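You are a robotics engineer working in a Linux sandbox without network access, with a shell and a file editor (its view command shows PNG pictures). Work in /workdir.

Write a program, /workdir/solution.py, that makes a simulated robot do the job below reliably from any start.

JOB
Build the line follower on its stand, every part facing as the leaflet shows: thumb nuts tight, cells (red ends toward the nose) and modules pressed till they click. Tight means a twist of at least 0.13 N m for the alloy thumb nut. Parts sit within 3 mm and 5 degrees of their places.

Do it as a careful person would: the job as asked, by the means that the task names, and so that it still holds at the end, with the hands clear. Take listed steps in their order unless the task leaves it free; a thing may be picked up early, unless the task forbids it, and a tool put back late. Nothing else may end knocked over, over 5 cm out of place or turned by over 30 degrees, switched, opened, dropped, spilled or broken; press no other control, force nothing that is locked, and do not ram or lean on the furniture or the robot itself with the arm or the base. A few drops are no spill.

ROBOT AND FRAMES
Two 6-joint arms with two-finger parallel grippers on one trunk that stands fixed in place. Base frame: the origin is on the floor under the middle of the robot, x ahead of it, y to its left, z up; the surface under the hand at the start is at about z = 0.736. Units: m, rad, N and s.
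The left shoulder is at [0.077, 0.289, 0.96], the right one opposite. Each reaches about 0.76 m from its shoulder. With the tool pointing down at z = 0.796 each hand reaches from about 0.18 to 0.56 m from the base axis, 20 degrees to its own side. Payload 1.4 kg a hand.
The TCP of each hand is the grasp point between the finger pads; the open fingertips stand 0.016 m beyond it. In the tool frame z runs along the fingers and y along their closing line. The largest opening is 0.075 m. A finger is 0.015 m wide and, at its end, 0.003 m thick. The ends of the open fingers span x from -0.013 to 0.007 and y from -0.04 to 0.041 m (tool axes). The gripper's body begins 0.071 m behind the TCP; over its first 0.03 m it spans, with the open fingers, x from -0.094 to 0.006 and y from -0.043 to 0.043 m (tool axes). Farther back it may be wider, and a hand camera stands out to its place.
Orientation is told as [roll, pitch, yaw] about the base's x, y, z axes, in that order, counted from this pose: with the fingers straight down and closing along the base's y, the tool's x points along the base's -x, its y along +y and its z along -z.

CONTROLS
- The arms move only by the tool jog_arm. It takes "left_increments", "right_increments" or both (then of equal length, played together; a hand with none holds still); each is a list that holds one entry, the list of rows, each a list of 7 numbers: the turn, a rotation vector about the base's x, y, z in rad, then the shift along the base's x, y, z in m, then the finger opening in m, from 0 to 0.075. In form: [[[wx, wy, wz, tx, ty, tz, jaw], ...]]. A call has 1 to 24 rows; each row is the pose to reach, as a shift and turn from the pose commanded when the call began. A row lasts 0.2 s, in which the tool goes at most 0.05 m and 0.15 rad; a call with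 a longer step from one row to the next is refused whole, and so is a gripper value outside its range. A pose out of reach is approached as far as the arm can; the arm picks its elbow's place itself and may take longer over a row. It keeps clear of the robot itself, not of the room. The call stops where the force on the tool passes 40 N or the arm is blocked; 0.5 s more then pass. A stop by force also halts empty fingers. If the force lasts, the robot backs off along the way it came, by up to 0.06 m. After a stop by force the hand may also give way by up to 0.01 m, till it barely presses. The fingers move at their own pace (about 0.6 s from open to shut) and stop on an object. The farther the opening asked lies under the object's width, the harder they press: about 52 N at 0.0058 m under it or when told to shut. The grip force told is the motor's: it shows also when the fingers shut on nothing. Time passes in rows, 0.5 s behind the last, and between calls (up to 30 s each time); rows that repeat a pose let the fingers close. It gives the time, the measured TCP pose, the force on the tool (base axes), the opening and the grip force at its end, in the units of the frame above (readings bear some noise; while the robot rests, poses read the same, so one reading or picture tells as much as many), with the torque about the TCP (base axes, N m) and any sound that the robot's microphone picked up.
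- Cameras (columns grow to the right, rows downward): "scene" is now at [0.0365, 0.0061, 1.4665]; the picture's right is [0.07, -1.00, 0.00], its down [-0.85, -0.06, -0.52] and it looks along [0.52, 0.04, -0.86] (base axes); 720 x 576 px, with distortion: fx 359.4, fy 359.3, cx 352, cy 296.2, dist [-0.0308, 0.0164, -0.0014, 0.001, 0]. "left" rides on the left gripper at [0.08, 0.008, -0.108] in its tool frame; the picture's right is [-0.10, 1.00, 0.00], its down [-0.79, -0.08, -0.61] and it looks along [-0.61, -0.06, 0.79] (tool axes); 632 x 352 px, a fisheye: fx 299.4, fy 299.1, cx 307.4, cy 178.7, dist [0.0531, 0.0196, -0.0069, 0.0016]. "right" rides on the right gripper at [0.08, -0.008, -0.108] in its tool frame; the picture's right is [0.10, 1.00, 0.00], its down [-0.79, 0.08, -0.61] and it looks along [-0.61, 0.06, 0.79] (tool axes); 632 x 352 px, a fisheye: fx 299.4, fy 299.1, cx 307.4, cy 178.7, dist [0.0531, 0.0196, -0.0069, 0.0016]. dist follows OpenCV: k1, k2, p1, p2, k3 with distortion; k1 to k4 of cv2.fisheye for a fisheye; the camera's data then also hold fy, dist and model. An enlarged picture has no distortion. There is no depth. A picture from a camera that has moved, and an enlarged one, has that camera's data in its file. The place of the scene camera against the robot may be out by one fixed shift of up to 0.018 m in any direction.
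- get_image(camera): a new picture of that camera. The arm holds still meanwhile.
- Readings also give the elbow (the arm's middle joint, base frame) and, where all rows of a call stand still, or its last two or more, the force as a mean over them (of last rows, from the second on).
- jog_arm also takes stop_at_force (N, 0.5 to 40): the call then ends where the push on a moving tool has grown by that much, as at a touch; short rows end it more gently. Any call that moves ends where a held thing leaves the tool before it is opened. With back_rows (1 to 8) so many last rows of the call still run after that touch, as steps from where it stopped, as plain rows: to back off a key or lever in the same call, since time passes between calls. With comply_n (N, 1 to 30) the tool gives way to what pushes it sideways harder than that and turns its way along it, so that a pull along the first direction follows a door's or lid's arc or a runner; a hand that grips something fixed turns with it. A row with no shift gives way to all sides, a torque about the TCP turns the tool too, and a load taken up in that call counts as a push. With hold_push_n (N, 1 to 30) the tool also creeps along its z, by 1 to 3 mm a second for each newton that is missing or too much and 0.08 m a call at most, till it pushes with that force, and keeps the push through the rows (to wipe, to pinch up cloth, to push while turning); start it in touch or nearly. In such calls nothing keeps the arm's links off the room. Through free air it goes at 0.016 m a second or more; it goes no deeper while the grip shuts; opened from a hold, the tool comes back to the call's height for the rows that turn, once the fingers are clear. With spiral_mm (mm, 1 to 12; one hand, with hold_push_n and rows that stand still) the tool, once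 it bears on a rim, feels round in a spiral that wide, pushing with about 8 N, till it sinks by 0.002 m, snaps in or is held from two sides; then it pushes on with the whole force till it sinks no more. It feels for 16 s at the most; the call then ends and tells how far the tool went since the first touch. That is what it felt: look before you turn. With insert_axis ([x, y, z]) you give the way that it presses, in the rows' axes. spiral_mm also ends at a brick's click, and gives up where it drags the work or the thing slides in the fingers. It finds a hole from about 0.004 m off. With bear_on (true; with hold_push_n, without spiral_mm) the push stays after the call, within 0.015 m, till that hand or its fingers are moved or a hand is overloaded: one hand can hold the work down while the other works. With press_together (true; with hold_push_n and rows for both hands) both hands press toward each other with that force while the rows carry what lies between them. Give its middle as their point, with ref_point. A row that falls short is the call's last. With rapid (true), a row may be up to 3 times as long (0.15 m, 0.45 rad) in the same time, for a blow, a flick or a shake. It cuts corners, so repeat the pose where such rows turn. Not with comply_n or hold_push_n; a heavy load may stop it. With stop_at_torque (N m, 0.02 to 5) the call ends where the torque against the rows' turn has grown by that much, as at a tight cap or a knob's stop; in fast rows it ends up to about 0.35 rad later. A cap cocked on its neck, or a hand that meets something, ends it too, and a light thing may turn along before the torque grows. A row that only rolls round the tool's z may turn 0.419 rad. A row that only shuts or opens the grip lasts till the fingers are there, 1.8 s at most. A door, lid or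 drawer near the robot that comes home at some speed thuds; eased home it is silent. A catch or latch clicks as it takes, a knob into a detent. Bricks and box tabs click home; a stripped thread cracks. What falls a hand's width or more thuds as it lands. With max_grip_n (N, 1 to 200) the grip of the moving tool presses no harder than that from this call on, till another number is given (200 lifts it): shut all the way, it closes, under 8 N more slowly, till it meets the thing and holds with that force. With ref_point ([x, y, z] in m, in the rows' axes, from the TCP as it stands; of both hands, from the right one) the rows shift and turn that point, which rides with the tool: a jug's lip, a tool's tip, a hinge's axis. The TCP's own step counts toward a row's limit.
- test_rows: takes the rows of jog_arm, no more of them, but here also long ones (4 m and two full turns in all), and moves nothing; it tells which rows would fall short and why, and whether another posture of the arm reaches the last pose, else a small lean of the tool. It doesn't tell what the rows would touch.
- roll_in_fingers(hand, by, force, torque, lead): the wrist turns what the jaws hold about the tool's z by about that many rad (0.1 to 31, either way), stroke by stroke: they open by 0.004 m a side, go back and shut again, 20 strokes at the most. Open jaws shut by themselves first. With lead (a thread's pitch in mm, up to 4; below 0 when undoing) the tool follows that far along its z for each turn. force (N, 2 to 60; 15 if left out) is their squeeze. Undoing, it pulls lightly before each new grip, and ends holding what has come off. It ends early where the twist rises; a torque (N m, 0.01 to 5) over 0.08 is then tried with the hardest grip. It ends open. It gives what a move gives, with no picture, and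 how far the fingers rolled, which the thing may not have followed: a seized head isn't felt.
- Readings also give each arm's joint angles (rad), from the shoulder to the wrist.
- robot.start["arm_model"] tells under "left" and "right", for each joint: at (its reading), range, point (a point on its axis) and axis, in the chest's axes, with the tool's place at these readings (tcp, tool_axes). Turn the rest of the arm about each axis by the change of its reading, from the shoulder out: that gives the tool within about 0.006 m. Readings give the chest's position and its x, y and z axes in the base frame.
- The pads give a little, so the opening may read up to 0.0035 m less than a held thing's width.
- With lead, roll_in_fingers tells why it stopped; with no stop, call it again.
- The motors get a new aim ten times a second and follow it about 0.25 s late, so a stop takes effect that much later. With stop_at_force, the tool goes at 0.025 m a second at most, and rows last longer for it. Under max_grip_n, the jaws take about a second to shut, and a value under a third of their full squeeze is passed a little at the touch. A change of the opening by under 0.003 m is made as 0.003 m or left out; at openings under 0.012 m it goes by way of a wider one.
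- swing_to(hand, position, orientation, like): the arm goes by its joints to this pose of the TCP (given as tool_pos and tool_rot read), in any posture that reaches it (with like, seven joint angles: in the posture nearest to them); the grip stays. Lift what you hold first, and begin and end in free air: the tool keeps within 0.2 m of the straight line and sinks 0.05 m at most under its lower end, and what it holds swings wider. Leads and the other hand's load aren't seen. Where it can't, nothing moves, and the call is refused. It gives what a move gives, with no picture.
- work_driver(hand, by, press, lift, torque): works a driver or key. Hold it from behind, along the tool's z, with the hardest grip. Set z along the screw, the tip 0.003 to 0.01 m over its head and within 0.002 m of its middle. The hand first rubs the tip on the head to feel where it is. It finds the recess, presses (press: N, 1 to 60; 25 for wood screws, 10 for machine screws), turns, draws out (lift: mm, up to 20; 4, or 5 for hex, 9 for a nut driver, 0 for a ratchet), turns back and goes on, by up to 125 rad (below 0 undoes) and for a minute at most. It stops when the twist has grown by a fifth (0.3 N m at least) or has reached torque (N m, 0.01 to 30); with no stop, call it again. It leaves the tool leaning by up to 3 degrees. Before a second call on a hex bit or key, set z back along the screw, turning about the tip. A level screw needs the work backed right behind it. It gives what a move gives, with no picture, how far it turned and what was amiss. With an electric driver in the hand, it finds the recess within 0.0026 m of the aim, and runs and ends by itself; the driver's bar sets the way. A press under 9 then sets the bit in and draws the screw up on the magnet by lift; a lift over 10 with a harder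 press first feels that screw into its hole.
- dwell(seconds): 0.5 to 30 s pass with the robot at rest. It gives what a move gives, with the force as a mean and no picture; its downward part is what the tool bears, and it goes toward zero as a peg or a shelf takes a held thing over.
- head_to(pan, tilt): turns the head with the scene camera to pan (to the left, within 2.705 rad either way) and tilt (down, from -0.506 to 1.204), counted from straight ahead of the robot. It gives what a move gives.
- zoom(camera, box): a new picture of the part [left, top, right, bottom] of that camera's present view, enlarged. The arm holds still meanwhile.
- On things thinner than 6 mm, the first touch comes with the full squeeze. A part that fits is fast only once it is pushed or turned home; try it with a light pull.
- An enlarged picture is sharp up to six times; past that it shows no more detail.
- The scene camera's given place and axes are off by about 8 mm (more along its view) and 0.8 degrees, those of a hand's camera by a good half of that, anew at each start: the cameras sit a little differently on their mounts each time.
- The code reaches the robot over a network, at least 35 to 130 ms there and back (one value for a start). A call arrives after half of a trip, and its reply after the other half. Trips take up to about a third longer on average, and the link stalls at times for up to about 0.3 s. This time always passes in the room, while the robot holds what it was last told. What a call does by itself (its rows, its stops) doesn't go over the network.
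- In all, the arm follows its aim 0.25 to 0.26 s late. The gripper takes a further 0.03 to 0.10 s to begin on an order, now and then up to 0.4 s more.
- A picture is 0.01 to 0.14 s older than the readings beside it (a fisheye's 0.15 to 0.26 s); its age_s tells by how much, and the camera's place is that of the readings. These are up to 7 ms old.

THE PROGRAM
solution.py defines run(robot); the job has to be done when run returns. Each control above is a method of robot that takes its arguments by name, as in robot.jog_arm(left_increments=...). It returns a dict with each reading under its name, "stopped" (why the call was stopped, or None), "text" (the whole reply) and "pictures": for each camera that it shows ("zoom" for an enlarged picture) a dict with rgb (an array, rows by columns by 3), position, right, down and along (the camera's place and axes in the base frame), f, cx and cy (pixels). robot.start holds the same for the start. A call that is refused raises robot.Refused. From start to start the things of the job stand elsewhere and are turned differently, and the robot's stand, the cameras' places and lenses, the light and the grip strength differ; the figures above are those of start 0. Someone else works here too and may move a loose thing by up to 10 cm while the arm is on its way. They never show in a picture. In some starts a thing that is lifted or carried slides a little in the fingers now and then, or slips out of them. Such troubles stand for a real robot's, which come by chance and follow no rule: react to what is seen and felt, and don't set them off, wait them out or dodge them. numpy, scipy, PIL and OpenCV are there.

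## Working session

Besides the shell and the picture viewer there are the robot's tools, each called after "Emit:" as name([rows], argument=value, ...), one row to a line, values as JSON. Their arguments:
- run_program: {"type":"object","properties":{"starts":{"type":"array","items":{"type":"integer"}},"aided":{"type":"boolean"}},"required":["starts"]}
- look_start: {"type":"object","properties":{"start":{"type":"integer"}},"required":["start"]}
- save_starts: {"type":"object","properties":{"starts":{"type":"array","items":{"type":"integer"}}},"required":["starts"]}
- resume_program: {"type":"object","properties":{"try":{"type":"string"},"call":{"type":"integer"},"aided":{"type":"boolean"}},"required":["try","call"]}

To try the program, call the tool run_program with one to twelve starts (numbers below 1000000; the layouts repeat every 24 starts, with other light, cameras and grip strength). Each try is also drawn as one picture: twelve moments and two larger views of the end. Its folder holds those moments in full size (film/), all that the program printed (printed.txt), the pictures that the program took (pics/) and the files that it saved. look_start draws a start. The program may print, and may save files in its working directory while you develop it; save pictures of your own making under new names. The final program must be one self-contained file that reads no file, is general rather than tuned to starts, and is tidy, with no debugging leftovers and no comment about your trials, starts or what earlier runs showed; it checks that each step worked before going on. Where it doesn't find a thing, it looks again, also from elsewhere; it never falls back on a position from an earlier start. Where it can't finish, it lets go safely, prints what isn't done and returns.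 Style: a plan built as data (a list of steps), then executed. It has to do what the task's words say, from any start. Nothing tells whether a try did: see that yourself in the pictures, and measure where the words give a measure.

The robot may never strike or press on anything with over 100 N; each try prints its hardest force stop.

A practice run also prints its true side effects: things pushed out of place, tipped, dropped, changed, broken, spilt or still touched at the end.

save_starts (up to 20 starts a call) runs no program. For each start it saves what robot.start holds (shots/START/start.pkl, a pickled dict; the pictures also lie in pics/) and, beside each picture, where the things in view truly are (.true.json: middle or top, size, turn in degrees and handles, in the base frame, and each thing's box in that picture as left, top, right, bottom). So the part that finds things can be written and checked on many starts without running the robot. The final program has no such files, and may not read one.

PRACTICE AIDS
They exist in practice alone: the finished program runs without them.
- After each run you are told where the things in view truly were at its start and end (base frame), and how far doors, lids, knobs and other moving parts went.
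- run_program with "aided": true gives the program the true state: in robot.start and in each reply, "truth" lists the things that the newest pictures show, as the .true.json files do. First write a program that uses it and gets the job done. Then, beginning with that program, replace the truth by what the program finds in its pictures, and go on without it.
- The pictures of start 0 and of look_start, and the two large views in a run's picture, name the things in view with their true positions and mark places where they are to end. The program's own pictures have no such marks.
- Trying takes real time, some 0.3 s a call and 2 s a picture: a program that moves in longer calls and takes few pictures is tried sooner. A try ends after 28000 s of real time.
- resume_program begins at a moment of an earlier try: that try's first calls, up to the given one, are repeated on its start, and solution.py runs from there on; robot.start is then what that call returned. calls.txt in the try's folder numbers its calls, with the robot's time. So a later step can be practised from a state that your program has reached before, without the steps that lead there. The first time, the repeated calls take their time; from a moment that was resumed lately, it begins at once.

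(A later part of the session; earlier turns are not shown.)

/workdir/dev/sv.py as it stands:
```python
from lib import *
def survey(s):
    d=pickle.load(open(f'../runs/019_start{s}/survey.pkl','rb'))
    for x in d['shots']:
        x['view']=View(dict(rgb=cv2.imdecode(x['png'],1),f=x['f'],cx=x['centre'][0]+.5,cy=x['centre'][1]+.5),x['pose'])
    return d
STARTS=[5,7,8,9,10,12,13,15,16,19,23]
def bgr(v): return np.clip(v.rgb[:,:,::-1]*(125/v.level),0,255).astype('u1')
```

```bash
cd /workdir/dev; cat src/j_grips.py src/k_handle.py src/l_fit.py
```

```text
# ----------------------------------------------------------------------------
# Ways to grip the parts, and journeys from where they lie to where they belong
# ----------------------------------------------------------------------------


@dataclass(frozen=True)
class Pinch:
    """Two opposite faces of a part (mm): where they lie along an axis, and, in the other two axes,
    the rectangle that the pads can bear on and the places for the fingertips, each with a cost."""
    axis: int
    faces: tuple
    patch: tuple
    anchors: tuple


def board_pinches(width, length):
    def anchors(half):
        return (0, 9.3, 0), (-0.4 * half, 9.3, 0.4), (0.4 * half, 9.3, 0.4)
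    return [Pinch(0, (-width / 2, width / 2), (-length / 2, length / 2, 8.5, 10.1), anchors(min(length, 28) / 2)),
            Pinch(1, (-length / 2, length / 2), (-width / 2, width / 2, 8.5, 10.1), anchors(width / 2))]


PINCHES = {
    "line sensor": board_pinches(16, 24), "buzzer": board_pinches(16, 16), "driver": board_pinches(20, 28),
    "controller": [board_pinches(18, 45)[0], Pinch(1, (-23.5, 22.5), (-4, 4, 8.5, 11), ((0, 9.7, 1),))],
    "range sensor": [Pinch(1, (-22.5, 22.5), (3.1, 4.7, 10.1, 30.9), ((3.9, 16, 0), (3.9, 20.5, 0), (3.9, 25, 0.3))),
                     Pinch(0, (-8.2, 4.7), (7, 19, 15, 26), ((11, 20.5, 1.5),)),
                     Pinch(0, (-8.2, 4.7), (-19, -7, 15, 26), ((-11, 20.5, 1.5),))],
    "thumb nut": [Pinch(0, (-8.9, 8.9), (0, 0, 3, 12), ((0, 7.5, 0), (0, 5, 0.1), (0, 10, 0.1)))],
    "cell": [Pinch(1, (-9, 9), (-25, 25, 0, 0), ((0, 0, 0),))],
    "drive unit": [Pinch(0, (-12.3, 12.3), (-50, -2, 0, 0), ((-36, 0, 0),)),
                   Pinch(0, (-30, 30), (-64.5, -58.5, 0, 0), ((-61.5, 0, 0),)),
                   Pinch(1, (-65.5, -57.5), (-10, 10, 15, 28), ((0, 22, 0),))],
    "clamp bar": [Pinch(0, (-9, 9), (-42, 42, 0, 6), ((0, 3, 0), *[(y, 3, abs(y) / 60) for y in (-28, -20, 20, 28)]))],
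    "deck": [Pinch(1, (-29, 29), (-74, 74, 0, 3), ((0, 1.5, 0), (-20, 1.5, 0.6), (20, 1.5, 0.6)))],
}
ROOMS = ((8 * MM, 0.0), (5 * MM, 0.3), (2.5 * MM, 1.2))
STOP_COST = 4.0


@dataclass
class Grips:
    """Poses of the tool in a part's frame."""
    poses: np.ndarray
    widths: np.ndarray
    costs: np.ndarray


def pierces(solid, points):
    """Whether any of some points (..., n, 3) is inside a solid."""
    return np.any([np.any(np.all(points @ solid.planes[a:b, :3].T < solid.planes[a:b, 3], axis=-1), axis=-1)
                   for a, b in zip(solid.plane_at, solid.plane_at[1:])], axis=0)


def socket_grips():
    """The fingertips stand on the deck and close on its two rear sockets; so the hand may lean, and reaches farther."""
    poses = [frame(rot_x(lean * DEG) @ rot_z(np.pi / 2) @ TOOL_DOWN) for lean in range(0, 46, 5)]
    soles = [min(apply(pose, FINGERTIPS), key=lambda point: point[2]) * [0, 1, 1] for pose in poses]
    return [(shift(*(np.array([13.5, 0, 2.5]) * MM - sole)) @ pose, 48.7 * MM, 3.5) for pose, sole in zip(poses, soles)]


@cache
def grips_of(kind):
    poses, widths, costs = [], [], []
    for pinch in PINCHES[kind]:
        closing, flat = np.eye(3)[pinch.axis], np.delete(np.eye(3), pinch.axis, 0)
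        middle, width = closing * np.mean(pinch.faces) * MM, np.ptp(pinch.faces) * MM
        u0, u1, v0, v1 = pinch.patch
        patch = np.mgrid[u0:u1 + 0.1:0.5, v0:v1 + 0.1:0.5].reshape(2, -1).T * MM @ flat + middle
        for angle, side, (u, v, cost) in itertools.product(np.arange(36) * 10 * DEG, SIDES, pinch.anchors):
            along = -np.array([np.sin(angle), np.cos(angle)]) @ flat
            R = np.c_[np.cross(side * closing, along), side * closing, along]
            least = np.inf
            for past in (0, 2, 4.5, 8):
                pose = frame(R, np.array([u, v]) * MM @ flat + middle - R @ [-MM, 0, (15.5 - past) * MM])
                x, _, z = apply(inverse(pose), patch).T / MM
                on_pad = (z < 14.3) & (z > -8) & (x < 5.5) & (x > -5.3 + 0.82 * (z - 14.7))
                length = np.sqrt(12 * (x[on_pad].var() + z[on_pad].var())) if on_pad.any() else 0
                deep = 15.5 - z[on_pad].min() if on_pad.any() else 0
                total = cost + 7 / max(length, 0.1) + 3 / max(deep, 0.1)
                if length > 4 and deep > 3 and total < least - 0.05:
                    least = total
                    poses, widths, costs = poses + [pose], widths + [width], costs + [total]
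    poses, widths, costs = np.array(poses), np.array(widths), np.array(costs)
    fingers = opened(np.vstack([FINGERTIPS, FINGER_ROOTS]), widths + 0.002)
    free = ~(pierces(SOLIDS[kind], apply(poses, fingers)) | pierces(SOLIDS[kind], apply(poses, HAND_BODY + 0.004 * UP)))
    found = list(zip(poses[free], widths[free], costs[free])) + (socket_grips() if kind == "deck" else [])
    return Grips(*map(np.array, zip(*found)))


def holds(hand, kind, pose, grips, terrain, leeway=0.0):
    """For each likeness of a pose (rows) and each grip (columns): what it costs to hold the part there
    (infinite where it cannot be done), and how far the fingers may open."""
    tools = (pose @ SYMMETRIES[kind])[:, None] @ grips.poses
    costs, openings = np.full(tools.shape[:2], np.inf), np.zeros(tools.shape[:2])
    at = np.array(np.nonzero((tools[..., 2, 2] < -0.45) & (np.abs(tools[..., 2, 1]) < 0.62)))
    at = at[:, terrain.clearance(apply(tools[tuple(at)], HAND_BODY[-32:]), 7) > 0.004 - 3 * leeway]
    q = hand.calibration.rough_joints(tools[tuple(at)] + np.multiply.outer([0, 0.03], shift(z=1) - np.eye(4))[:, None])
    effort = strain(q, 50 * leeway).max(0)
    at, q, effort = at[:, effort < 1], q[0, effort < 1], effort[effort < 1]
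    if not len(q):
        return costs, openings
    tool, width = tools[tuple(at)], grips.widths[at[1]]
    body = terrain.clearance(apply(tool, HAND_BODY), 7) - 0.004 + 3 * leeway
    body = np.minimum(body, terrain.clearance(arm_spine(hand.calibration, q), ARM_RADIUS + 5) - ARM_RADIUS * MM + 10 * leeway)
    cost = (3 * effort ** 2 + (np.arccos(-tool[:, 2, 2]) / 0.8) ** 2 + 3 * tool[:, 2, 1] ** 2
            + np.where(body > 0, np.clip(1 - body / 0.01, 0, 1), np.inf))
    tips = terrain.clearance(apply(tool, opened(FINGERTIPS, width + 0.001)))
    for room, price in ROOMS[::-1]:
        opening = np.minimum(width + 2 * room, OPEN)
        tips = np.minimum(tips, terrain.clearance(apply(tool, opened(FINGERTIPS, opening)), 0 if leeway else 1))
        roots = terrain.clearance(apply(tool, opened(FINGER_ROOTS, opening)), 2 if leeway else 3)
        total = cost + price + np.where(np.minimum(tips, roots - MM) > 0.4 * MM - leeway, np.clip(1 - tips / 0.002, 0, 2), np.inf)
        better = total < costs[tuple(at)]
        costs[tuple(at[:, better])], openings[tuple(at[:, better])] = total[better], opening[better]
    return costs, openings


def free_places(kind, terrain):
    """A few places before the chassis where a part can be put down, with level ground and room round them."""
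    radius = int(np.max(np.linalg.norm(SOLIDS[kind].corners - SOLIDS[kind].middle, axis=1)) / MM) + 8
    cells = np.mgrid[-0.3:0.31:0.01, -0.31:-0.04:0.01, 0:0.005:0.01].reshape(3, -1).T
    level = np.where(over_board(cells), 0, TABLE)
    to_edge = np.abs(cells[:, 1] - BOARD_LOW[1]) / MM
    cost = np.where((to_edge > radius) & (terrain.height(cells, radius) < level + MM), 0.0, np.inf)
    for reach, price in ((25, 1.0), (50, 0.5)):
        cost += price * np.clip((terrain.height(cells, radius + reach) - level) / 0.02, 0, 1.5)
    places = []
    for x in (0.02, 0.17, -0.15):
        best = np.argmin(cost + np.linalg.norm(cells - [x, -0.19, 0], axis=1) / 0.08)
        if np.isfinite(cost[best]):
            places.append(cells[best])
            cost[np.linalg.norm(cells - cells[best], axis=1) < 0.06] = np.inf
    return places


class Journey:
    """The cheapest way to bring a part to its goal, with as many stops on the bench for a new grip as it takes."""

    def __init__(self, shop, part, goal):
        self.hands, self.part, self.terrain = shop.hands, part, shop.terrain(part)
        self.grips, self.stops, self.remaining = grips_of(part.kind), [goal], np.zeros(1)
        self.onward = {hand: self.costs(hand, goal).min(0) + self.grips.costs for hand in self.hands}

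    def costs(self, hand, pose):
        return holds(hand, self.part.kind, pose, self.grips, self.terrain)[0]

    def chart(self):
        """Work out what the rest of the journey costs from each way of lying at each free place."""
        kind = self.part.kind
        for place in free_places(kind, self.terrain):
            for R, firm in stances(kind):
                same = sum(norm(R @ S[:3, :3] @ R.T @ UP - UP) < 0.01 for S in SYMMETRIES[kind])
                self.stops += [lying(kind, rot_z(yaw) @ R, place, self.terrain)
                               for yaw in np.arange(0, 2 * np.pi / same - 0.01, 30 * DEG) if firm]
        tables = {hand: np.array([self.costs(hand, stop).min(0) for stop in self.stops]) for hand in self.hands}
        self.remaining = np.r_[0, np.full(len(self.stops) - 1, np.inf)]
        for _ in range(4):
            self.remaining[1:] = STOP_COST + np.min([(tables[hand][1:] + self.onward[hand]).min(1) for hand in self.hands], 0)
            self.onward = {hand: (tables[hand] + self.remaining[:, None]).min(0) + self.grips.costs for hand in self.hands}
        self.remaining = np.minimum(self.remaining, 10 * STOP_COST)

    def best_start(self):
        """The cost of the journey from where the part lies, and the hand, grip, width and opening to begin with."""
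        choices = []
        for hand in self.hands:
            costs, openings = holds(hand, self.part.kind, self.part.pose, self.grips, self.terrain)
            likeness, k = np.unravel_index(np.argmin(costs + self.onward[hand]), costs.shape)
            choices.append((costs[likeness, k] + self.onward[hand][k], hand,
                            SYMMETRIES[self.part.kind][likeness] @ self.grips.poses[k], self.grips.widths[k],
                            openings[likeness, k]))
        return min(choices, key=lambda choice: choice[0])

    def start(self):
        if self.best_start()[0] > STOP_COST + 3 and len(self.stops) == 1:
            self.chart()
        cost, *start = self.best_start()
        if not np.isfinite(cost):
            raise Trouble(f"there is no way to grip the {self.part.kind}")
        say('start', self.part.kind, cost, start[0].hand, 'width', start[2] / MM, start[3] / MM, 'along', (self.part.pose @ start[1])[:3, 2], 'tip', apply(start[1], np.array([0, 0, .016])) / MM, len(self.stops))  #D
        return start

    def next_stop(self, hand, aside=False):
        """Where the hand takes the part as it holds it now: the pose, whether it is the goal, and how far to open."""
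        grip, best = Grips(inverse(hand.hold)[None], np.array([hand.width]), np.zeros(1)), (np.inf,)
        for k in np.argsort(self.remaining)[int(aside):]:
            if self.remaining[k] >= best[0]:
                break
            costs, openings = holds(hand, self.part.kind, self.stops[k], grip, self.terrain, 1.5 * MM)
            likeness = np.argmin(costs)
            if costs.min() + self.remaining[k] < best[0]:
                best = (costs.min() + self.remaining[k], self.stops[k] @ SYMMETRIES[self.part.kind][likeness], k == 0,
                        openings[likeness, 0])
        if len(best) == 1 and len(self.stops) == 1:
            self.chart()
            return self.next_stop(hand, aside)
        if len(best) == 1:
            raise Trouble(f"there is no place to put the {self.part.kind} down")
        say('stop', best[0], best[2], apply(best[1], self.part.solid.middle) / MM, 'tilt', np.degrees(np.arccos(np.clip(best[1][2, 2], -1, 1))), 'along', (best[1] @ inverse(hand.hold))[:3, 2], best[3] / MM)  #D
        return best[1:]
# ----------------------------------------------------------------------------
# Picking up and putting down
# ----------------------------------------------------------------------------

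SQUEEZE = 0.008
HOVER = 0.03


def backed(tool, distance):
    """A pose of the tool, drawn back in the plane of its fingers and as steeply as may be."""
    closing = tool[:3, 1]
    return shift(*(distance * unit(UP - closing * closing[2]))) @ tool


def nearest_likeness(kind, pose, reference):
    """Of the poses in which a part looks the same, the one that is turned least from another."""
    likenesses = pose @ SYMMETRIES[kind]
    return likenesses[np.argmax(np.sum(likenesses[:, :3, :3] * reference[:3, :3], axis=(1, 2)))]


def see_held(shop, hand, view):
    """Find how a part sits in the fingers; it may have slid or turned between the pads."""
    tool, solid = view.pose @ inverse(hand.mount), hand.held.solid
    others = shop.landmarks() + shop.clutter() + [(gripper(hand.gap), tool)]
    axes, pivot = np.kron(np.eye(2), tool[:3, :3]), apply(tool, np.array([0, 0, 0.012]))

    def fitted(expected, start, spread, reaches):
        prior = axes @ stiffness(np.array([1, 3 * spread, 1]) * DEG, np.array([1.5 * spread, 0.5, 0.4 * spread]) * MM) @ axes.T
        fit = fit_edges([view], [(solid, expected)], others, pivot, 4 * prior, reaches, start @ inverse(expected), 4)
        return fit, fit.motion @ expected

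    fit, pose = fitted(tool @ hand.first_hold, tool @ hand.hold, 1, (16, 8, 4, 3))
    if fit.match < min(0.6, hand.match - 0.1):
        guesses = []
        for angle in np.array([0, -10, 10, -22, 22, -36, 36]) * DEG:
            turned = turn_about(rot(tool[:3, 1] * angle), pivot) @ tool @ hand.hold
            for score, turn in search_shift(view, [(solid, turned)], others, 0.1 * view.f):
                guesses.append((score * (1 - 0.4 * abs(angle)), shift(*(apply(turn, pivot) - pivot)) @ turned))
        starts = [guess for _, guess in sorted(guesses, key=lambda guess: -guess[0])[:3]]
        ray = unit(pivot - view.pose[:3, 3])
        starts = [shift(*(depth * MM * ray)) @ start for start in starts for depth in (0, 7, -7)]
        slid = max([(fit, pose)] + [fitted(start, start, 5, (14, 7, 4, 3)) for start in starts], key=lambda item: item[0].worth)
        say('  slide search', fit.match, fit.worth, slid[0].match, slid[0].worth, fmt(axes.T @ twist_of(slid[1] @ inverse(pose), pivot)))  #D
        if slid[0].match > fit.match + 0.1:
            fit, pose = slid
            hand.first_hold = inverse(tool) @ pose
    say('  held', fit.match, fmt(axes.T @ twist_of(pose @ inverse(tool @ hand.hold), pivot)))  #D
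    hand.hold, hand.match = inverse(tool) @ pose, fit.match
    snap('held', view, shop.landmarks() + hand.bodies(tool), shop.clutter())  #D
    if fit.match < 0.3:
        raise Trouble(f"the {hand.held.kind} does not show in the fingers")


def inspect(shop, hand, width=0.0):
    """Look at a held part and at what is round it."""
    solid = hand.held.solid
    width = max(width, 0.13, norm(solid.high - solid.low) + 0.03)
    see_held(shop, hand, shop.look(hand, apply(hand.load, solid.middle), width))


def close_on(shop, hand, part, grip, width):
    """From above a part, bring the fingers round it and shut them."""
    tool = part.pose @ grip
    hand.approach(tool)
    say('  at grip', fmt(difference(hand.pose, tool)))  #D
    hand.settle(tool, apply(tool, np.array([0, 0, 0.014])), np.diag(1 / np.r_[[min(0.03, 0.5 * MM / width)] * 3, MM, MM, 0.8 * MM]))
    miss = inverse(hand.pose) @ tool
    say('  settled', fmt(difference(hand.pose, tool)), hand.force)  #D
    if norm(miss[:3, 3]) > 0.004:
        raise Trouble(f"the fingers do not get round the {part.kind}")
    hand.grip(max(width - SQUEEZE, 0))
    say('  gripped', hand.gap / MM, 'of', width / MM, hand.reply[hand.hand + '_grasp_force'])  #D
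    if not width - 0.0042 < hand.gap < width + 0.001:
        raise Trouble(f"the fingers have missed the {part.kind}")
    in_plane = difference(inverse(hand.pose) @ tool, np.eye(4)) * [0, 1, 0, 1, 0, 1]
    hand.hold = hand.first_hold = moved(np.eye(4), in_plane) @ inverse(grip)
    hand.held, hand.width, hand.weight, hand.match = part, width, WEIGHTS.get(part.kind, 0.0), 1.0
    part.on_rest = False
    shop.parts.remove(part)


def pick_up(shop, journey):
    """Take the part of a journey from where it lies; gives the hand that holds it."""
    part = journey.part
    for _ in range(3):
        hand, grip, width, opening = journey.start()
        expected, hand.jaw = part.pose, opening
        shop.travel(hand, hand.joints(backed(expected @ grip, HOVER)))
        check_on(shop, hand, part)
        part.pose = nearest_likeness(part.kind, part.pose, expected)
        change = difference(part.pose @ grip, expected @ grip)
        say('  found off by', fmt(change))  #D
        if norm(change[3:]) < 0.005 and norm(change[:3]) < 9 * DEG:
            close_on(shop, hand, part, grip, width)
            hand.follow(hand.line(backed(hand.pose, HOVER), 0.011))
            inspect(shop, hand)
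            return hand
    raise Trouble(f"the {part.kind} is never where it was seen")


def let_go(shop, hand, opening):
    """Open the fingers, so that the part belongs to the bench again."""
    part = hand.give_up()
    shop.parts.append(part)
    hand.grip(opening)
    return part


def withdraw(hand):
    hand.follow(hand.line(backed(hand.pose, 0.024), 0.009))


def put_down(shop, hand, pose, opening):
    kind, terrain = hand.held.kind, shop.terrain()
    shop.travel(hand, hand.joints(shift(z=0.02) @ pose @ inverse(hand.hold)))
    inspect(shop, hand, 0.3)
    tool = pose @ inverse(hand.hold)
    fingers = apply(tool, opened(FINGERTIPS, [hand.width, opening]).reshape(-1, 3))
    tool = shift(z=max(0.0, -terrain.clearance(fingers))) @ tool
    hand.approach(tool)
    say('  put down', fmt(difference(hand.load, pose)), hand.force)  #D
    part = let_go(shop, hand, opening)
    part.pose = lying(kind, pose[:3, :3], part.middle, terrain)
    withdraw(hand)
# ----------------------------------------------------------------------------
# Fitting a held part to its seat
# ----------------------------------------------------------------------------

ABOVE_GATE = 2.2 * MM
FEELING = np.array([(0, 0), (0, 0), (1, 0), (-1, 0), (0, 1), (0, -1), (2, 0), (-2, 0)]) * 0.5 * MM


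@dataclass(frozen=True)
class Gate:
    """A narrow place on a part's way down (mm and degrees): how high above the seat it is, how far
    the part may be off there in x, in y and in its turn, and how far aside it is best led."""
    height: float
    play: tuple
    aside: tuple = (0, 0)

    def gauge(self, slant):
        """What counts is how far a part is from the slanted line along which it will be dipped."""
        x, y, turn = self.play
        skew = np.eye(6)
        skew[3:5, 5] = -slant[:2]
        return skew / np.r_[[max(turn, 0.7) * DEG] * 2, turn * DEG, x * MM, y * MM, 1.2 * MM][:, None]


def height_over(hand, goal):
    middle = hand.held.solid.middle
    return apply(hand.load, middle)[2] - apply(goal, middle)[2]


def watch(shop, hand):
    """Look at the held part near its seat, where there is no room to make up for a big slide."""
    hold = hand.hold
    inspect(shop, hand)
    slide = difference(hand.hold, hold)
    if norm(slide[:3]) > 6 * DEG or norm(slide[3:]) > 4 * MM:
        raise Trouble(f"the {hand.held.kind} has slid in the fingers")


def line_up(shop, hand, target, point, gauge):
    """Bring the held part to a pose, as the camera sees it."""
    for _ in range(3):
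        hand.settle(target @ inverse(hand.hold), point, gauge)
        watch(shop, hand)
        miss = twist_of(target @ inverse(hand.load), point)
        say('  line up', fmt(miss), gauge @ miss)  #D
        if np.abs(gauge @ miss).max() < 1.3:
            return
    hand.settle(target @ inverse(hand.hold), point, gauge)


def pass_gate(shop, hand, goal, gate):
    """The part is dipped in by the shoulder alone: with all other joints at rest its way is known best."""
    way = shift(*gate.aside * np.full(2, MM)) @ goal
    height = gate.height * MM
    point = apply(way, hand.held.solid.middle * [1, 1, 0]) + height * UP
    depth = min(height + 0.5 * MM, 4.5 * MM)
    for toward, across in FEELING:
        sight = unit((point - hand.camera[:3, 3]) * [1, 1, 0])
        swing = hand.calibration.jacobian(hand.q, point)[3:, 1]
        offset = toward * sight + across * np.cross(UP, sight)
        start = shift(*(offset + height * UP + ABOVE_GATE * swing / swing[2])) @ way
        if abs(height_over(hand, start)) > 2 * MM:
            hand.approach(start @ inverse(hand.hold))
        line_up(shop, hand, start, point, gate.gauge(swing / swing[2]))
        fall = height_over(hand, goal) - height
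        dipped = [hand.q + np.eye(6)[1] * sink / -swing[2] for sink in (fall, fall + 1.5 * MM, fall + 2.5 * MM)]
        inside = hand.joints(shift(*(offset + (height - depth) * UP)) @ way @ inverse(hand.hold))
        hand.send([*hand.aims_along(hand.q, dipped)[0]] + [hand.aim_for(inside, hand.heading(np.r_[0, 0, 0, -UP], point))] * 2)
        say('  dipped', fmt(difference(hand.load, goal)), 'gate', gate.height, hand.force)  #D
        if height_over(hand, goal) > height - 3.5 * MM:
            watch(shop, hand)
            say('  seen  ', fmt(difference(hand.load, goal)))  #D
        if height_over(hand, goal) < height - 0.4 * depth:
            return
        hand.follow(hand.line(shift(z=height + 4 * MM - height_over(hand, goal)) @ hand.pose, 0.002))
    raise Trouble(f"the {hand.held.kind} does not go into its seat")


def press_home(hand):
    point = apply(hand.load, hand.held.solid.middle)
    for force in (16, 24, 33):
        hand.bear_down(point, force * np.array([0.3, 0.55, 0.75, 0.9, 1, 1, 1, 0.6, 0.25, 0]))
        say('  pressed', force, hand.clicks, hand.load[:3, 3] / MM, hand.force)  #D
        if hand.clicks:
            return
    raise Trouble(f"the {hand.held.kind} does not click")


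def insert(shop, hand, goal, gates):
    """Lead the held part down through its gates until it rests."""
    margin = 0.014 + 2 * np.sqrt(hand.calibration.doubt(hand.joints(goal @ inverse(hand.hold)))[5, 5])
    above = shift(*gates[0].aside * np.full(2, MM), gates[0].height * MM + margin) @ goal
    shop.travel(hand, hand.joints(above @ inverse(hand.hold)))
    inspect(shop, hand, 0.2)
    hand.clicks = 0
    for gate in gates:
        pass_gate(shop, hand, goal, gate)
    if height_over(hand, goal) > 1.5 * MM:
        hand.approach(shift(z=-0.5 * MM) @ goal @ inverse(hand.hold))
    say('  down', fmt(difference(hand.load, goal)), hand.force)  #D


def locate(shop, hand, part, goal):
    """Find a part near its seat from a picture; gives how far it is shifted and how far turned from there."""
    others = [known.body for known in shop.parts if known is not part] + shop.fixtures
    view = shop.look(hand, part.middle, max(0.13, norm(part.solid.high - part.solid.low) + 0.04))
    others += hand.bodies(view.pose @ inverse(hand.mount))
    fits = [(fit_edges([view], [(part.solid, start)], others, part.middle, stiffness(1.5 * DEG, MM), (12, 6, 3), spacing=4), start)
            for start in (goal, part.pose)]
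    fit, start = max(fits, key=lambda item: item[0].match)
    part.pose = fit.motion @ start
    twist = twist_of(part.pose @ inverse(goal), part.middle)
    say('  located', part.kind, fit.match, fmt(twist))  #D
    snap('located', view, [part.body], others)  #D
    if fit.match < 0.4:
        raise Trouble(f"the {part.kind} does not show in its seat")
    return norm(twist[3:]), norm(twist[:3])
```

```bash
cd /workdir/dev; cat src/m_nut.py src/n_plan.py z2.py z3.py harness.py build.py lib.py M L
```

```text
# ----------------------------------------------------------------------------
# Screwing a thumb nut down
# ----------------------------------------------------------------------------

PITCH = 0.8 * MM
THREAD = 6 * PITCH
TIGHT = 0.3


class Spanner:
    """A hand's postures round a nut, ordered so that going through them turns it clockwise."""

    STEP = 2 * np.pi / len(SYMMETRIES["thumb nut"])

    def __init__(self, shop, nut, seat, near):
        self.shop, self.nut, self.seat = shop, nut, seat
        grips, terrain, choices = grips_of(nut.kind), shop.terrain(nut), []
        for hand in shop.hands:
            costs, openings = holds(hand, nut.kind, seat, grips, terrain)
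            for k in np.flatnonzero(np.isfinite(costs).sum(0) > 3):
                rolls = hand.calibration.rough_joints(seat @ SYMMETRIES[nut.kind] @ grips.poses[k])[:, 5]
                for possible, run in itertools.groupby(np.argsort(rolls), lambda turn: np.isfinite(costs[turn, k])):
                    run = list(run)
                    if possible:
                        cost = 60 / len(run) + 2 * grips.costs[k] + costs[run, k].mean() + (hand is not near)
                        choices.append((cost, hand, SYMMETRIES[nut.kind][run] @ grips.poses[k], grips.widths[k],
                                        openings[run, k].min(), np.argmin(np.abs(rolls[run]))))
        if not choices:
            raise Trouble("there is no room to turn the thumb nut")
        _, self.hand, self.grips, width, opening, self.middle = min(choices, key=lambda choice: choice[0])
        self.open, self.shut = min(opening, width + 0.011), width - SQUEEZE
        self.last, self.at = len(self.grips) - 1, self.middle
        self.height = nut.pose[2, 3] - seat[2, 3]
        say('spanner', self.hand.hand, len(self.grips), self.middle, 'along', self.grips[0][:3, 2], 'tip', apply(self.grips[0], np.array([0, 0, .016])) / MM, self.open / MM)  #D

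    def tool(self, place):
        return shift(z=self.height) @ self.seat @ frame(rot_z(-place * self.STEP)) @ self.grips[0]

    def sweep(self, start, end, pace, push=0.0):
        """Aims from one place of the stroke to another."""
        hand = self.hand
        path = [hand.joints(self.tool(place)) for place in np.linspace(start, end, int(abs(end - start) / pace) + 2)]
        wrench = np.r_[0, 0, 0, -push * UP]
        return [aim + hand.loaded(q, self.nut.middle, wrench) for aim, q in zip(hand.aims_along(path[0], path[1:])[0], path[1:])]

    def stroke(self, start, end=None):
        """Open, go back, shut and, if an end is given, turn the nut briskly."""
        back = [self.hand.aim, *self.sweep(self.at, start, 1.6)]
        turn = [] if end is None else self.sweep(start, end, 1.6, 1.5)
        rest = [self.hand.aim_for(self.hand.joints(self.tool(start)), np.zeros(6))]
        self.hand.send(back + back[-1:] + rest + turn, [self.open] * (len(back) + 1) + [self.shut] * (len(turn) + 1), rapid=True)
        self.at = start
        self.advance()

    def advance(self):
        turn = self.hand.pose[:3, :3] @ self.tool(self.last / 2)[:3, :3].T
        place = self.last / 2 - rot_vector(turn)[2] / self.STEP
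        self.height = max(0.0, self.height - (place - self.at) * self.STEP / (2 * np.pi) * PITCH)
        self.at = place
        say('  stroke', place, self.height / MM, 'gap', self.hand.gap / MM, 'twist', self.hand.twist, fmt(difference(self.hand.pose, self.tool(place))), self.hand.force)  #D

    def resists(self):
        """With a new grip, try a short turn: a tight nut holds the hand back."""
        self.stroke(max(0, min(self.middle, self.last - 2)))
        for end in (0.3, 0.55):
            self.hand.send(self.sweep(self.at, self.at + end, 1, 1.5) * 2)
            say('  twist', self.hand.twist, (self.hand.aim - self.hand.motors) / MM)  #D
            if self.hand.twist > TIGHT:
                return True
        self.advance()
        return False

    def tighten(self):
        hand = self.hand
        hand.jaw = self.open
        self.shop.travel(hand, hand.joints(shift(z=0.02) @ self.tool(self.at)))
        self.shop.look(hand, self.nut.middle, 0.2)
        hand.approach(self.tool(self.at))
        while self.height > 0.7 * PITCH:
            self.stroke(0, min(self.last, (self.height / PITCH - 0.6) * 2 * np.pi / self.STEP))
        for _ in range(12):
            self.stroke(max(0, self.middle - 5))
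            hand.send(self.sweep(self.at, min(self.last, self.middle + 5), 0.55, 1.5), stop_at_torque=0.18)
            self.advance()
            if self.resists():
                break
        else:
            raise Trouble("the thumb nut does not get tight")
        hand.grip(self.open)
        withdraw(hand)
        return hand
# ----------------------------------------------------------------------------
# The plan, in the order of the leaflet, and its execution
# ----------------------------------------------------------------------------


@dataclass(frozen=True)
class Step:
    """A part, its seat (mm and degrees) on the chassis or the deck, the gates on its way and how it is made fast."""
    name: str
    kind: str
    base: str
    seat: tuple
    gates: tuple
    fastening: str = "none"


NEAR_BED, FAR_BED = ((Gate(26, (2, 1.5, 2), (0, 3 * side)), Gate(7.5, (0.8, 0.5, 1), (0, -0.2 * side))) for side in SIDES)
STUD = (Gate(6.5 + THREAD / MM, (0.35, 0.35, 2)),)
CELL_HOLDER = (Gate(15, (0.5, 1.5, 1.5), (-0.7, 0)), Gate(9, (0.3, 0.8, 1), (0.2, 0)))
SOCKET = (Gate(3.5, (0.35, 0.8, 1.2)),)

PLAN = [
    Step("near drive unit", "drive unit", "chassis", (114, -8.4, 36.5, 0), NEAR_BED),
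    Step("far drive unit", "drive unit", "chassis", (114, 8.4, 36.5, 180), FAR_BED),
    Step("clamp bar", "clamp bar", "chassis", (114, 0, 48.8, 0), (Gate(17.2, (0.45, 0.45, 1.5)), Gate(6, (0.4, 0.8, 1.5)))),
    Step("nut on the clamp bar", "thumb nut", "chassis", (114, 0, 54.8, 0), STUD, "screw"),
    Step("far cell", "cell", "chassis", (12.25, 17.5, 35, 0), CELL_HOLDER, "click"),
    Step("near cell", "cell", "chassis", (12.25, -17.5, 35, 0), CELL_HOLDER, "click"),
    Step("upper deck", "deck", "chassis", (12, 0, 54, 0), (Gate(14, (0.4, 0.4, 0.3)),)),
    Step("front nut on the deck", "thumb nut", "chassis", (-48, 0, 57, 0), STUD, "screw"),
    Step("rear nut on the deck", "thumb nut", "chassis", (72, 0, 57, 0), STUD, "screw"),
    Step("buzzer", "buzzer", "deck", (-31, 0, 5.5, 0), SOCKET, "click"),
    Step("driver", "driver", "deck", (-2, 0, 5.5, 0), SOCKET, "click"),
    Step("controller", "controller", "deck", (29, 0, 5.5, 0), SOCKET, "click"),
    Step("range sensor", "range sensor", "chassis", (-78.1, 0, 26.5, 0), SOCKET, "click"),
    Step("far line sensor", "line sensor", "chassis", (-114.1, 29, 26.5, 0), SOCKET, "click"),
    Step("near line sensor", "line sensor", "chassis", (-114.1, -29, 26.5, 0), SOCKET, "click"),
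]
TRIES = 6


def seat_of(shop, step):
    base = next((part.pose for part in shop.parts if part.fitted and part.kind == step.base), np.eye(4))
    return base @ frame(rot_z(step.seat[3] * DEG), np.array(step.seat[:3]) * MM)


def carry_out(shop, step):
    """Bring a part to its seat, make it fast and see that it sits."""
    search(shop)
    seat = seat_of(shop, step)
    journey = min((Journey(shop, part, seat) for part in shop.parts if part.kind == step.kind and not part.fitted),
                  key=lambda journey: journey.best_start()[0])
    for _ in range(6):
        hand = pick_up(shop, journey)
        pose, arrived, opening = journey.next_stop(hand)
        if arrived:
            break
        put_down(shop, hand, pose, opening)
    else:
        raise Trouble(f"the {step.kind} cannot be turned the right way up")
    checkpoint('held', shop)  #D
    insert(shop, hand, pose, step.gates)
    if step.fastening == "click":
        press_home(hand)
    part = let_go(shop, hand, opening)
    withdraw(hand)
    if step.fastening == "screw":
        locate(shop, hand, part, shift(z=THREAD) @ pose)
        hand = Spanner(shop, part, seat, hand).tighten()
    off, askew = locate(shop, hand, part, pose)
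    if off > 2 * MM or askew > 4 * DEG:
        raise Trouble(f"the {step.kind} sits {off / MM:.0f} mm and {askew / DEG:.0f} degrees off")
    part.fitted = True


def recover(shop):
    """After a trouble, get both hands empty and clear."""
    for hand in shop.hands:
        part = hand.held
        if part and hand.empty:
            lose(shop, hand.give_up())
        elif part:
            pose, _, opening = Journey(shop, part, hand.load).next_stop(hand, aside=True)
            put_down(shop, hand, pose, opening)
        elif hand.gap > hand.jaw + 0.002:
            hand.grip(min(hand.gap + 0.008, OPEN))


def get_ready(robot):
    shop = Workshop(robot)
    for hand in shop.hands:
        hand.learn_mount()
    search(shop, [(hand, np.array([-x * hand.side, y, 0])) for hand in shop.hands[::-1]
                  for x, y in ((0.12, -0.08), (0.38, -0.12), (0.25, 0.07))])
    return shop


def run(robot):
    pass
def truth_report(shop, true, kinds=None):
    o = []
    for t in REC.truth:
        k = KINDS[t['name']]
        c = apply(inverse(true), np.array(t['centre'])) / MM
        if (kinds is None or k in kinds) and abs(c[0]) < 150 and abs(c[1]) < 80: o.append(f"{k[:5]} {np.round(c, 1)} y{t['yaw'] - np.degrees(np.arctan2(true[1, 0], true[0, 0])):.0f} t{t.get('tilt')}")
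    say('TRUTH', *o)
def do_steps(shop, steps, tries=3):
    for i in steps:
        step = PLAN[i]; t0 = REC.t; c0 = REC.calls
        for attempt in range(tries):
            say('=== STEP', i, step.name)
            try:
                carry_out(shop, step); break
            except Trouble as trouble:
                say('TROUBLE', i, trouble, show=True)
                recover(shop)
        else: return False
        if shop.true is not None: truth_report(shop, shop.true, [step.kind, 'chassis'])
        say('done', i, round(REC.t - t0), 's', REC.calls - c0, 'calls')
        checkpoint(f'after{i}', shop)
    return True
def begin(robot):
    if BLOB: return restore(BLOB)
    true = true_board(robot.start['truth']) if any(t['name'] == 'clamp bar' for t in robot.start.get('truth', [])) and any(t['name'] == 'upper deck' for t in robot.start['truth']) else None
    shop = get_ready(robot); shop.true = true
    say('PARTS', *[f'{p.kind[:4]} {np.round(p.middle / MM)}' for p in shop.parts[4:]])
    checkpoint('ready', shop)
    return shop
def experiment(robot):
    do_steps(begin(robot), range(2, 7), 1)

# ---- dev harness ----
import pickle, time, traceback, base64, zlib
np.set_printoptions(precision=2, suppress=True, linewidth=200)
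KINDS = {'drive unit': 'drive unit', 'clamp bar': 'clamp bar', 'upper deck': 'deck', 'lithium cell': 'cell', 'line sensor': 'line sensor',
         'alloy thumb nut': 'thumb nut', 'controller board': 'controller', 'driver module': 'driver', 'buzzer module': 'buzzer', 'range sensor': 'range sensor', 'robot chassis': 'chassis', 'robot board': 'chassis'}
class Rec:
    def __init__(s, robot):
        s.robot = robot; s.start = robot.start; s.Refused = robot.Refused; s.log = []; s.truth = robot.start.get('truth', []); s.calls = 0; s.npic = 0; s.t = 0; s.add('start', {}, robot.start)
    def add(s, n, k, r):
        e = {a: b for a, b in r.items() if a != 'pictures'}
        e['pictures'] = {c: {a: b for a, b in p.items() if a != 'rgb'} for c, p in r.get('pictures', {}).items()}
        s.log.append((n, k, e, time.time())); s.t = r.get('time', s.t)
        if r.get('truth'): s.truth = r['truth']
    def __getattr__(s, n):
        if n.startswith('__'): raise AttributeError(n)
        def f(**k):
            r = getattr(s.robot, n)(**k); s.calls += 1; s.add(n, k, r)
            return r
        return f
LOG = open('log.txt', 'w'); SHOTS = []
def say(*a, show=False):
    line = ' '.join(str(np.round(x, 2)) if isinstance(x, (float, np.ndarray, np.floating)) else str(x) for x in a)
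    LOG.write(f'[{REC.calls} {REC.t:.0f}s] ' + line + '\n'); LOG.flush()
    if show: print(line)
def fmt(d): return np.r_[d[:3] / DEG, d[3:] / MM]
def true_board(truth):
    dk = [x for x in truth if x['name'] == 'upper deck'][0]; bar = [x for x in truth if x['name'] == 'clamp bar'][0]
    a = np.array(dk['centre']); v = a - bar['centre']; R = rot_z(np.arctan2(v[1], v[0]) - np.radians(7.28)); return frame(R, a - R @ [.2712, .065, .0165])
def snap(tag, view, bodies, others=()):
    with open('snaps.pkl', 'ab') as f: f.write(dumps((REC.calls, tag, view.pose, list(bodies), list(others))))
def keep(hand, reply):
    p = dict(reply['pictures']['zoom']); p['rgb'] = cv2.imencode('.jpg', np.ascontiguousarray(p['rgb'][:, :, ::-1]), [1, 96, cv2.IMWRITE_JPEG_SAMPLING_FACTOR, cv2.IMWRITE_JPEG_SAMPLING_FACTOR_444])[1]
    open(f'v{REC.calls:04d}.pkl', 'wb').write(dumps((SHOP, hand, p)))
def dumps(state):
    import io
    class P(pickle.Pickler):
        def persistent_id(s, o):
            if o is REC: return 'robot'
            if isinstance(o, Terrain): return 'terrain'
            if isinstance(o, Solid):
                for k, v in dict(SOLIDS, CHASSIS=CHASSIS, BENCH=BENCH, WALLS=WALLS, PLINTH=PLINTH).items():
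                    if o is v: return k
                return float(2 * (abs(o.corners[0, 1]) - FINGER[0][3] * MM))
    f = io.BytesIO(); P(f).dump(state); return f.getvalue()
def loads(f):
    class U(pickle.Unpickler):
        def persistent_load(s, k): return gripper(k) if isinstance(k, float) else globals().get('REC') if k == 'robot' else None if k == 'terrain' else SOLIDS.get(k) or globals()[k]
        def find_class(s, m, n): return globals()[n] if n in globals() and isinstance(globals()[n], type) and not m.startswith('numpy') else super().find_class(m, n)
    return U(f).load()
def checkpoint(name, state): open(f'cp_{REC.calls:04d}_{name}.pkl', 'wb').write(dumps(state))
def restore(blob):
    import io
    shop = loads(io.BytesIO(zlib.decompress(base64.b64decode(blob)))); shop.ground = Terrain(shop.fixtures + shop.room); globals()['SHOP'] = shop
    return shop
def run(robot):
    global REC
    REC = Rec(robot); REC.calls = FIRST_CALL
    import sys, types
    me = sys.modules.setdefault(__name__, types.ModuleType(__name__))
    for k, v in list(globals().items()):
        if isinstance(v, type) and not hasattr(me, k): setattr(me, k, v)
    t0 = time.time()
    try: experiment(REC)
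    except Exception: print(traceback.format_exc()[-1200:]); LOG.write(traceback.format_exc())
    print('calls', REC.calls, 'sim', round(REC.t), 'real', round(time.time() - t0))
    pickle.dump(REC.log, open('log.pkl', 'wb')); LOG.close()
import sys,glob,base64,zlib,os,re
s='\n\n'.join(open(f).read().rstrip()+'\n' for f in sorted(glob.glob('/workdir/dev/src/*.py')))
args=sys.argv[1:]
if args:
    s=s.replace('\ndef run(robot):','\ndef real_run(robot):')
    s+=open('/workdir/dev/harness.py').read();first=0;blob=None
    for a in args:
        if a.endswith('.pkl'):
            first=int(re.search(r'cp_(\d+)_',a).group(1));blob=base64.b64encode(zlib.compress(open(a,'rb').read())).decode();print('resume',a.split('/')[-2],first)
        else: s+='\n'+open('/workdir/dev/'+a).read()
    s+=f'\nFIRST_CALL={first}\nBLOB={blob!r}\n'
if not args: s=''.join(l for l in s.splitlines(True) if not l.rstrip().endswith('#D'))
open('/workdir/solution.py','w').write(s);compile(s,'solution.py','exec')
import glob,json,pickle,time,sys,os
for _f in sorted(glob.glob('/workdir/dev/src/*.py')): exec(compile(open(_f).read(),_f,'exec'))
from mont import mont
np.set_printoptions(precision=3,suppress=True,linewidth=200)
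def load(f):
    p=json.load(open(f+'.json'));p['rgb']=cv2.imread(f+'.png')[:,:,::-1].copy();return p
def campose(p):
    U,_,V=np.linalg.svd(np.c_[p['right'],p['down'],p['along']]);return frame(U@V,p['position'])
def overlay(view,bodies,others=(),scale=2,crop=None,gain=None,spacing=3,col=(0,255,0)):
    line=outline(view,list(bodies),list(others),spacing)
    gain=gain or 130/view.level
    im=cv2.resize(np.clip(view.rgb[:,:,::-1]*gain,0,255).astype('u1'),None,fx=scale,fy=scale,interpolation=cv2.INTER_CUBIC)
    for u in np.round((line.pixels+.5)*scale-.5).astype(int): im[u[1],u[0]]=col; im[u[1],min(u[0]+1,im.shape[1]-1)]=col
    if crop is True and len(line.pixels):
        c=(line.pixels.min(0)+line.pixels.max(0))/2*scale;h=(np.ptp(line.pixels,axis=0).max()/2+12)*scale
        im=cv2.getRectSubPix(im,(int(2*h),int(2*h)),(float(int(c[0]))+.5,float(int(c[1]))+.5))
    elif crop not in (None,True): im=im[int(crop[1]*scale):int(crop[3]*scale),int(crop[0]*scale):int(crop[2]*scale)]
    return im
def render(view,bodies,step=1):
    u,v=np.meshgrid(np.arange(0,view.size[0],step),np.arange(0,view.size[1],step))
    d,c,o=trace(view,bodies,np.c_[u.ravel(),v.ravel()].astype(float))
    return c.reshape(*u.shape,3)[:,:,::-1].astype('u1')
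def say(*a,**k):
    if os.environ.get('SAY'): print(*a)
def snap(*a,**k): pass
def fmt(d): return np.r_[d[:3] / DEG, d[3:] / MM]
exec(open('/workdir/dev/pk.py').read())
def keep(*a): pass
def checkpoint(*a): pass
IDLE_FRICTION = np.array([4.5, 6, 5, 8, 10, 10]) * 1e-3; LOAD_FRICTION=.14; SAG=np.full(6,.035)
def folder(run): return glob.glob(f'/workdir/runs/{run}' + ('' if '_' in run else '_*'))[0]
def stored(run,call):
    shop,hand,p=loads(open(f'{folder(run)}/v{call:04d}.pkl','rb'));p['rgb']=cv2.imdecode(p['rgb'],1)[:,:,::-1].copy();return shop,hand,p
def replay(run,call):
    shop,hand,p=stored(run,call);shop.ground=Terrain(shop.fixtures+shop.room)
    class R:
        n=call
        def zoom(s,**k): s.n+=1;return dict(text='',pictures=dict(zoom=stored(run,s.n-1)[2]))
    hand.robot=R();hand.rested=True;return shop,hand
#!/usr/bin/env python
# M run cols size call[_tag]...   (run/call selects another run)
import os,sys;os.chdir('/workdir/dev');sys.path.insert(0,'.')
from lib import *
run,cols,size=sys.argv[1],int(sys.argv[2]),int(sys.argv[3]);ims=[]
for a in sys.argv[4:]:
    r,_,a=a.rpartition('/');r=r or run;n,_,t=a.partition('_');n=int(n);f=open(folder(r)+'/snaps.pkl','rb');S=[]
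    try:
        while True:
            x=loads(f)
            if x[0]==n and x[1].startswith(t): S.append(x)
            if x[0]>n: break
    except EOFError: pass
    shop,hand,p=stored(r,n)
    for _,tag,pose,bodies,others in S[-1:] or [(n,'raw',hand.camera,shop.landmarks(),hand.bodies())]:
        im=cv2.resize(overlay(View(p,pose),bodies,others,1,gain=120/(p['rgb'].mean()+5),spacing=4),(size,size),interpolation=cv2.INTER_AREA);cv2.putText(im,f'{n} {tag}',(3,14),0,.5,(0,255,255),1);ims.append(im)
while len(ims)%cols: ims.append(ims[0]*0)
cv2.imwrite('/workdir/pics/m1.png',np.vstack([np.hstack(ims[i:i+cols]) for i in range(0,len(ims),cols)]))
#!/bin/bash
# L run [filter]
cat /workdir/runs/$1*/log.txt | sed 's/  */ /g; s/np.float64//g; s/array//g; s/\.\([0-9]\)[0-9]\{8,\}/.\1/g; s/\[ /[/g; s/ \]/]/g' | cut -c1-${2:-260}
```

```bash
cd /workdir/dev; sed -n 160,182p src/c_kit.py; cat ed.py u6.py u4.py; ./M 023 2 500 121 122; ls ../runs/023*/cp*
```

```text
@cache
def stances(kind):
    """The turns in which a part can lie on a flat top, each with whether it lies there firmly."""
    solid = SOLIDS[kind]
    masses = [ConvexHull(piece.corners).volume for piece in solid.pieces]
    corners = solid.corners - np.average([piece.corners.mean(0) for piece in solid.pieces], axis=0, weights=masses)
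    around = rot_z(np.arange(24) * np.pi / 12)
    slack = (0.12 if len(SYMMETRIES[kind]) > 4 else 0.01) * MM
    downs, found = [], []
    for down in sorted(ConvexHull(corners).equations[:, :3], key=lambda down: np.max(corners @ down)):
        R = rot_between(down, -UP)
        heights = [-np.min(corners @ R.T @ (around @ rot_x(tip)[2]).T, axis=0).max() for tip in np.arange(21) * DEG]
        known = any(np.max(SYMMETRIES[kind][:, :3, :3] @ other @ down) > np.cos(9 * DEG) for other in downs)
        if not known and min(heights[:9]) > heights[0] - slack:
            downs.append(down)
            found.append((R, min(heights) > heights[0] - slack))
    return found


# Sections of a finger: z, the span of x, and the span of y outward from the pad (tool axes).
FINGER = [(16, -4.5, 3, 0.5, 2.3), (14.7, -6, 6.2, -0.05, 2.75), (-12, -28, 6.2, 0.45, 7.55),
          (-26.3, -40, 6.4, 1.5, 13.35), (-47.7, -62.7, 6.6, 2.8, 22.1), (-53.8, -86, 6.6, 3.75, 24.8),
          (-62.8, -93.6, 6.6, 5, 24.6)]
def sub(f,*pairs):
    p='/workdir/dev/'+(f if '/' in f or f.startswith(('harness','z')) else 'src/'+f);s=open(p).read()
    for a,b in zip(pairs[::2],pairs[1::2]):
        assert s.count(a)==1,(f,s.count(a),a[:70]);s=s.replace(a,b)
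    open(p,'w').write(s)
def block(f,a,b,new):
    p='/workdir/dev/src/'+f;s=open(p).read();i=s.index(a);k=s.index(b,i) if b else len(s)
    open(p,'w').write(s[:i]+new+s[k:])
from u4 import *
# chart tests with the poses found in the surveys
import r1
KINDS = {'drive unit': 'drive unit', 'clamp bar': 'clamp bar', 'upper deck': 'deck', 'lithium cell': 'cell', 'line sensor': 'line sensor',
         'alloy thumb nut': 'thumb nut', 'controller board': 'controller', 'driver module': 'driver', 'buzzer module': 'buzzer', 'range sensor': 'range sensor'}
def populate(w,s):
    B=board(s);byaw=np.arctan2(B[1,0],B[0,0])
    for t in r1.truth(s):
        k=KINDS.get(t['name'])
        if k not in LOOSE: continue
        c=apply(inverse(B),np.array(t['centre']));tilt=t.get('tilt',0)
        if k=='cell': R=np.eye(3)
        else: R=min(stances(k),key=lambda st:abs(np.degrees(np.arccos(np.clip(st[0][2,2],-1,1)))-tilt))[0]
        w.parts.append(Part(k,lying(k,rot_z(t['yaw']*DEG-byaw)@R,c,w.ground)))
def simulate(w,part,g):
    J=Journey(w,part,g);o=''
    for n in range(5):
        try:
            H,grip,width,opening=J.start();c=J.best_start()[0]
            H.hold,H.width=inverse(grip),width
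            pose,last,_=J.next_stop(H)
        except Trouble as e: return o+'!!'
        o+=('%.0f'%c if n==0 else '')+H.hand[0].upper();part.pose=pose
        if last: break
    return o
if __name__=='__main__':
  for s in map(int,sys.argv[1:]):
    w=fake(s);populate(w,s);o=[];t0=time.time()
    for k,g in GOALS:
        ps=[p for p in w.parts if p.kind==k and not p.fitted]
        if not ps: w.parts.append(Part(k,g,True));o.append('-');continue
        part=min(ps,key=lambda p:Journey(w,p,g).best_start()[0])
        tilt=np.degrees(np.arccos(np.clip(part.pose[2,2],-1,1)))
        o.append(k[:3]+(f'({tilt:.0f})' if tilt>5 else '')+simulate(w,part,g));part.pose=g;part.fitted=True
    print(s,*o,'%.0fs'%(time.time()-t0))
from sv import *
from r1 import board
def say(*a,**k): pass
class FH:
    def __init__(s,name,B): s.hand=name;s.side=1 if name=='left' else -1;s.calibration=Calibration(inverse(B)@shift(.06,.3*s.side,.96))
def fake(s):
    B=board(s);w=Workshop.__new__(Workshop);w.hands=[FH(h,B) for h in('left','right')];w.fixtures=[(BENCH,np.eye(4)),(CHASSIS,np.eye(4))];w.room=[(WALLS,np.eye(4)),(PLINTH,inverse(B))]
    w.ground=Terrain(w.fixtures+w.room);w.parts=[Part(k,p,on_rest=True) for k,p in RESTS];return w
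def mm(x,y,z,yaw=0): return frame(rot_z(yaw),np.array([x,y,z])*MM)
GOALS=[('drive unit',mm(114,-8.4,36.5)),('drive unit',mm(114,8.4,36.5,np.pi)),('clamp bar',mm(114,0,48.8)),('thumb nut',mm(114,0,54.8)),('cell',mm(12.25,17.5,35)),('cell',mm(12.25,-17.5,35)),('deck',mm(12,0,54)),('thumb nut',mm(-48,0,57)),('thumb nut',mm(72,0,57)),('buzzer',mm(-19,0,59.5)),('driver',mm(10,0,59.5)),('controller',mm(41,0,59.5)),('range sensor',mm(-78.1,0,26.5)),('line sensor',mm(-114.1,29,26.5)),('line sensor',mm(-114.1,-29,26.5))]
if __name__=='__main__':
  t0=time.time();print({k:len(grips_of(k).poses) for k in SOLIDS},time.time()-t0)
  for s in range(24):
    w=fake(s);o=[]
    for k,g in GOALS:
        part=next((p for p in w.parts if p.kind==k and not p.fitted),None) or Part(k,None)
        J=Journey(w,part,g);c=min(J.onward[h].min() for h in w.hands)
        if part.pose is not None:
            src=min((J.costs(h,part.pose)+J.grips.costs).min() for h in w.hands);o.append('%.1f/%.1f/%.0f'%(src,c,J.best_start()[0]))
        else: o.append('%.1f'%c);w.parts.append(part)
        part.pose=g;part.fitted=True
    print(s,*o)
../runs/023_start12/cp_0103_held.pkl
../runs/023_start12/cp_0119_after2.pkl
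```

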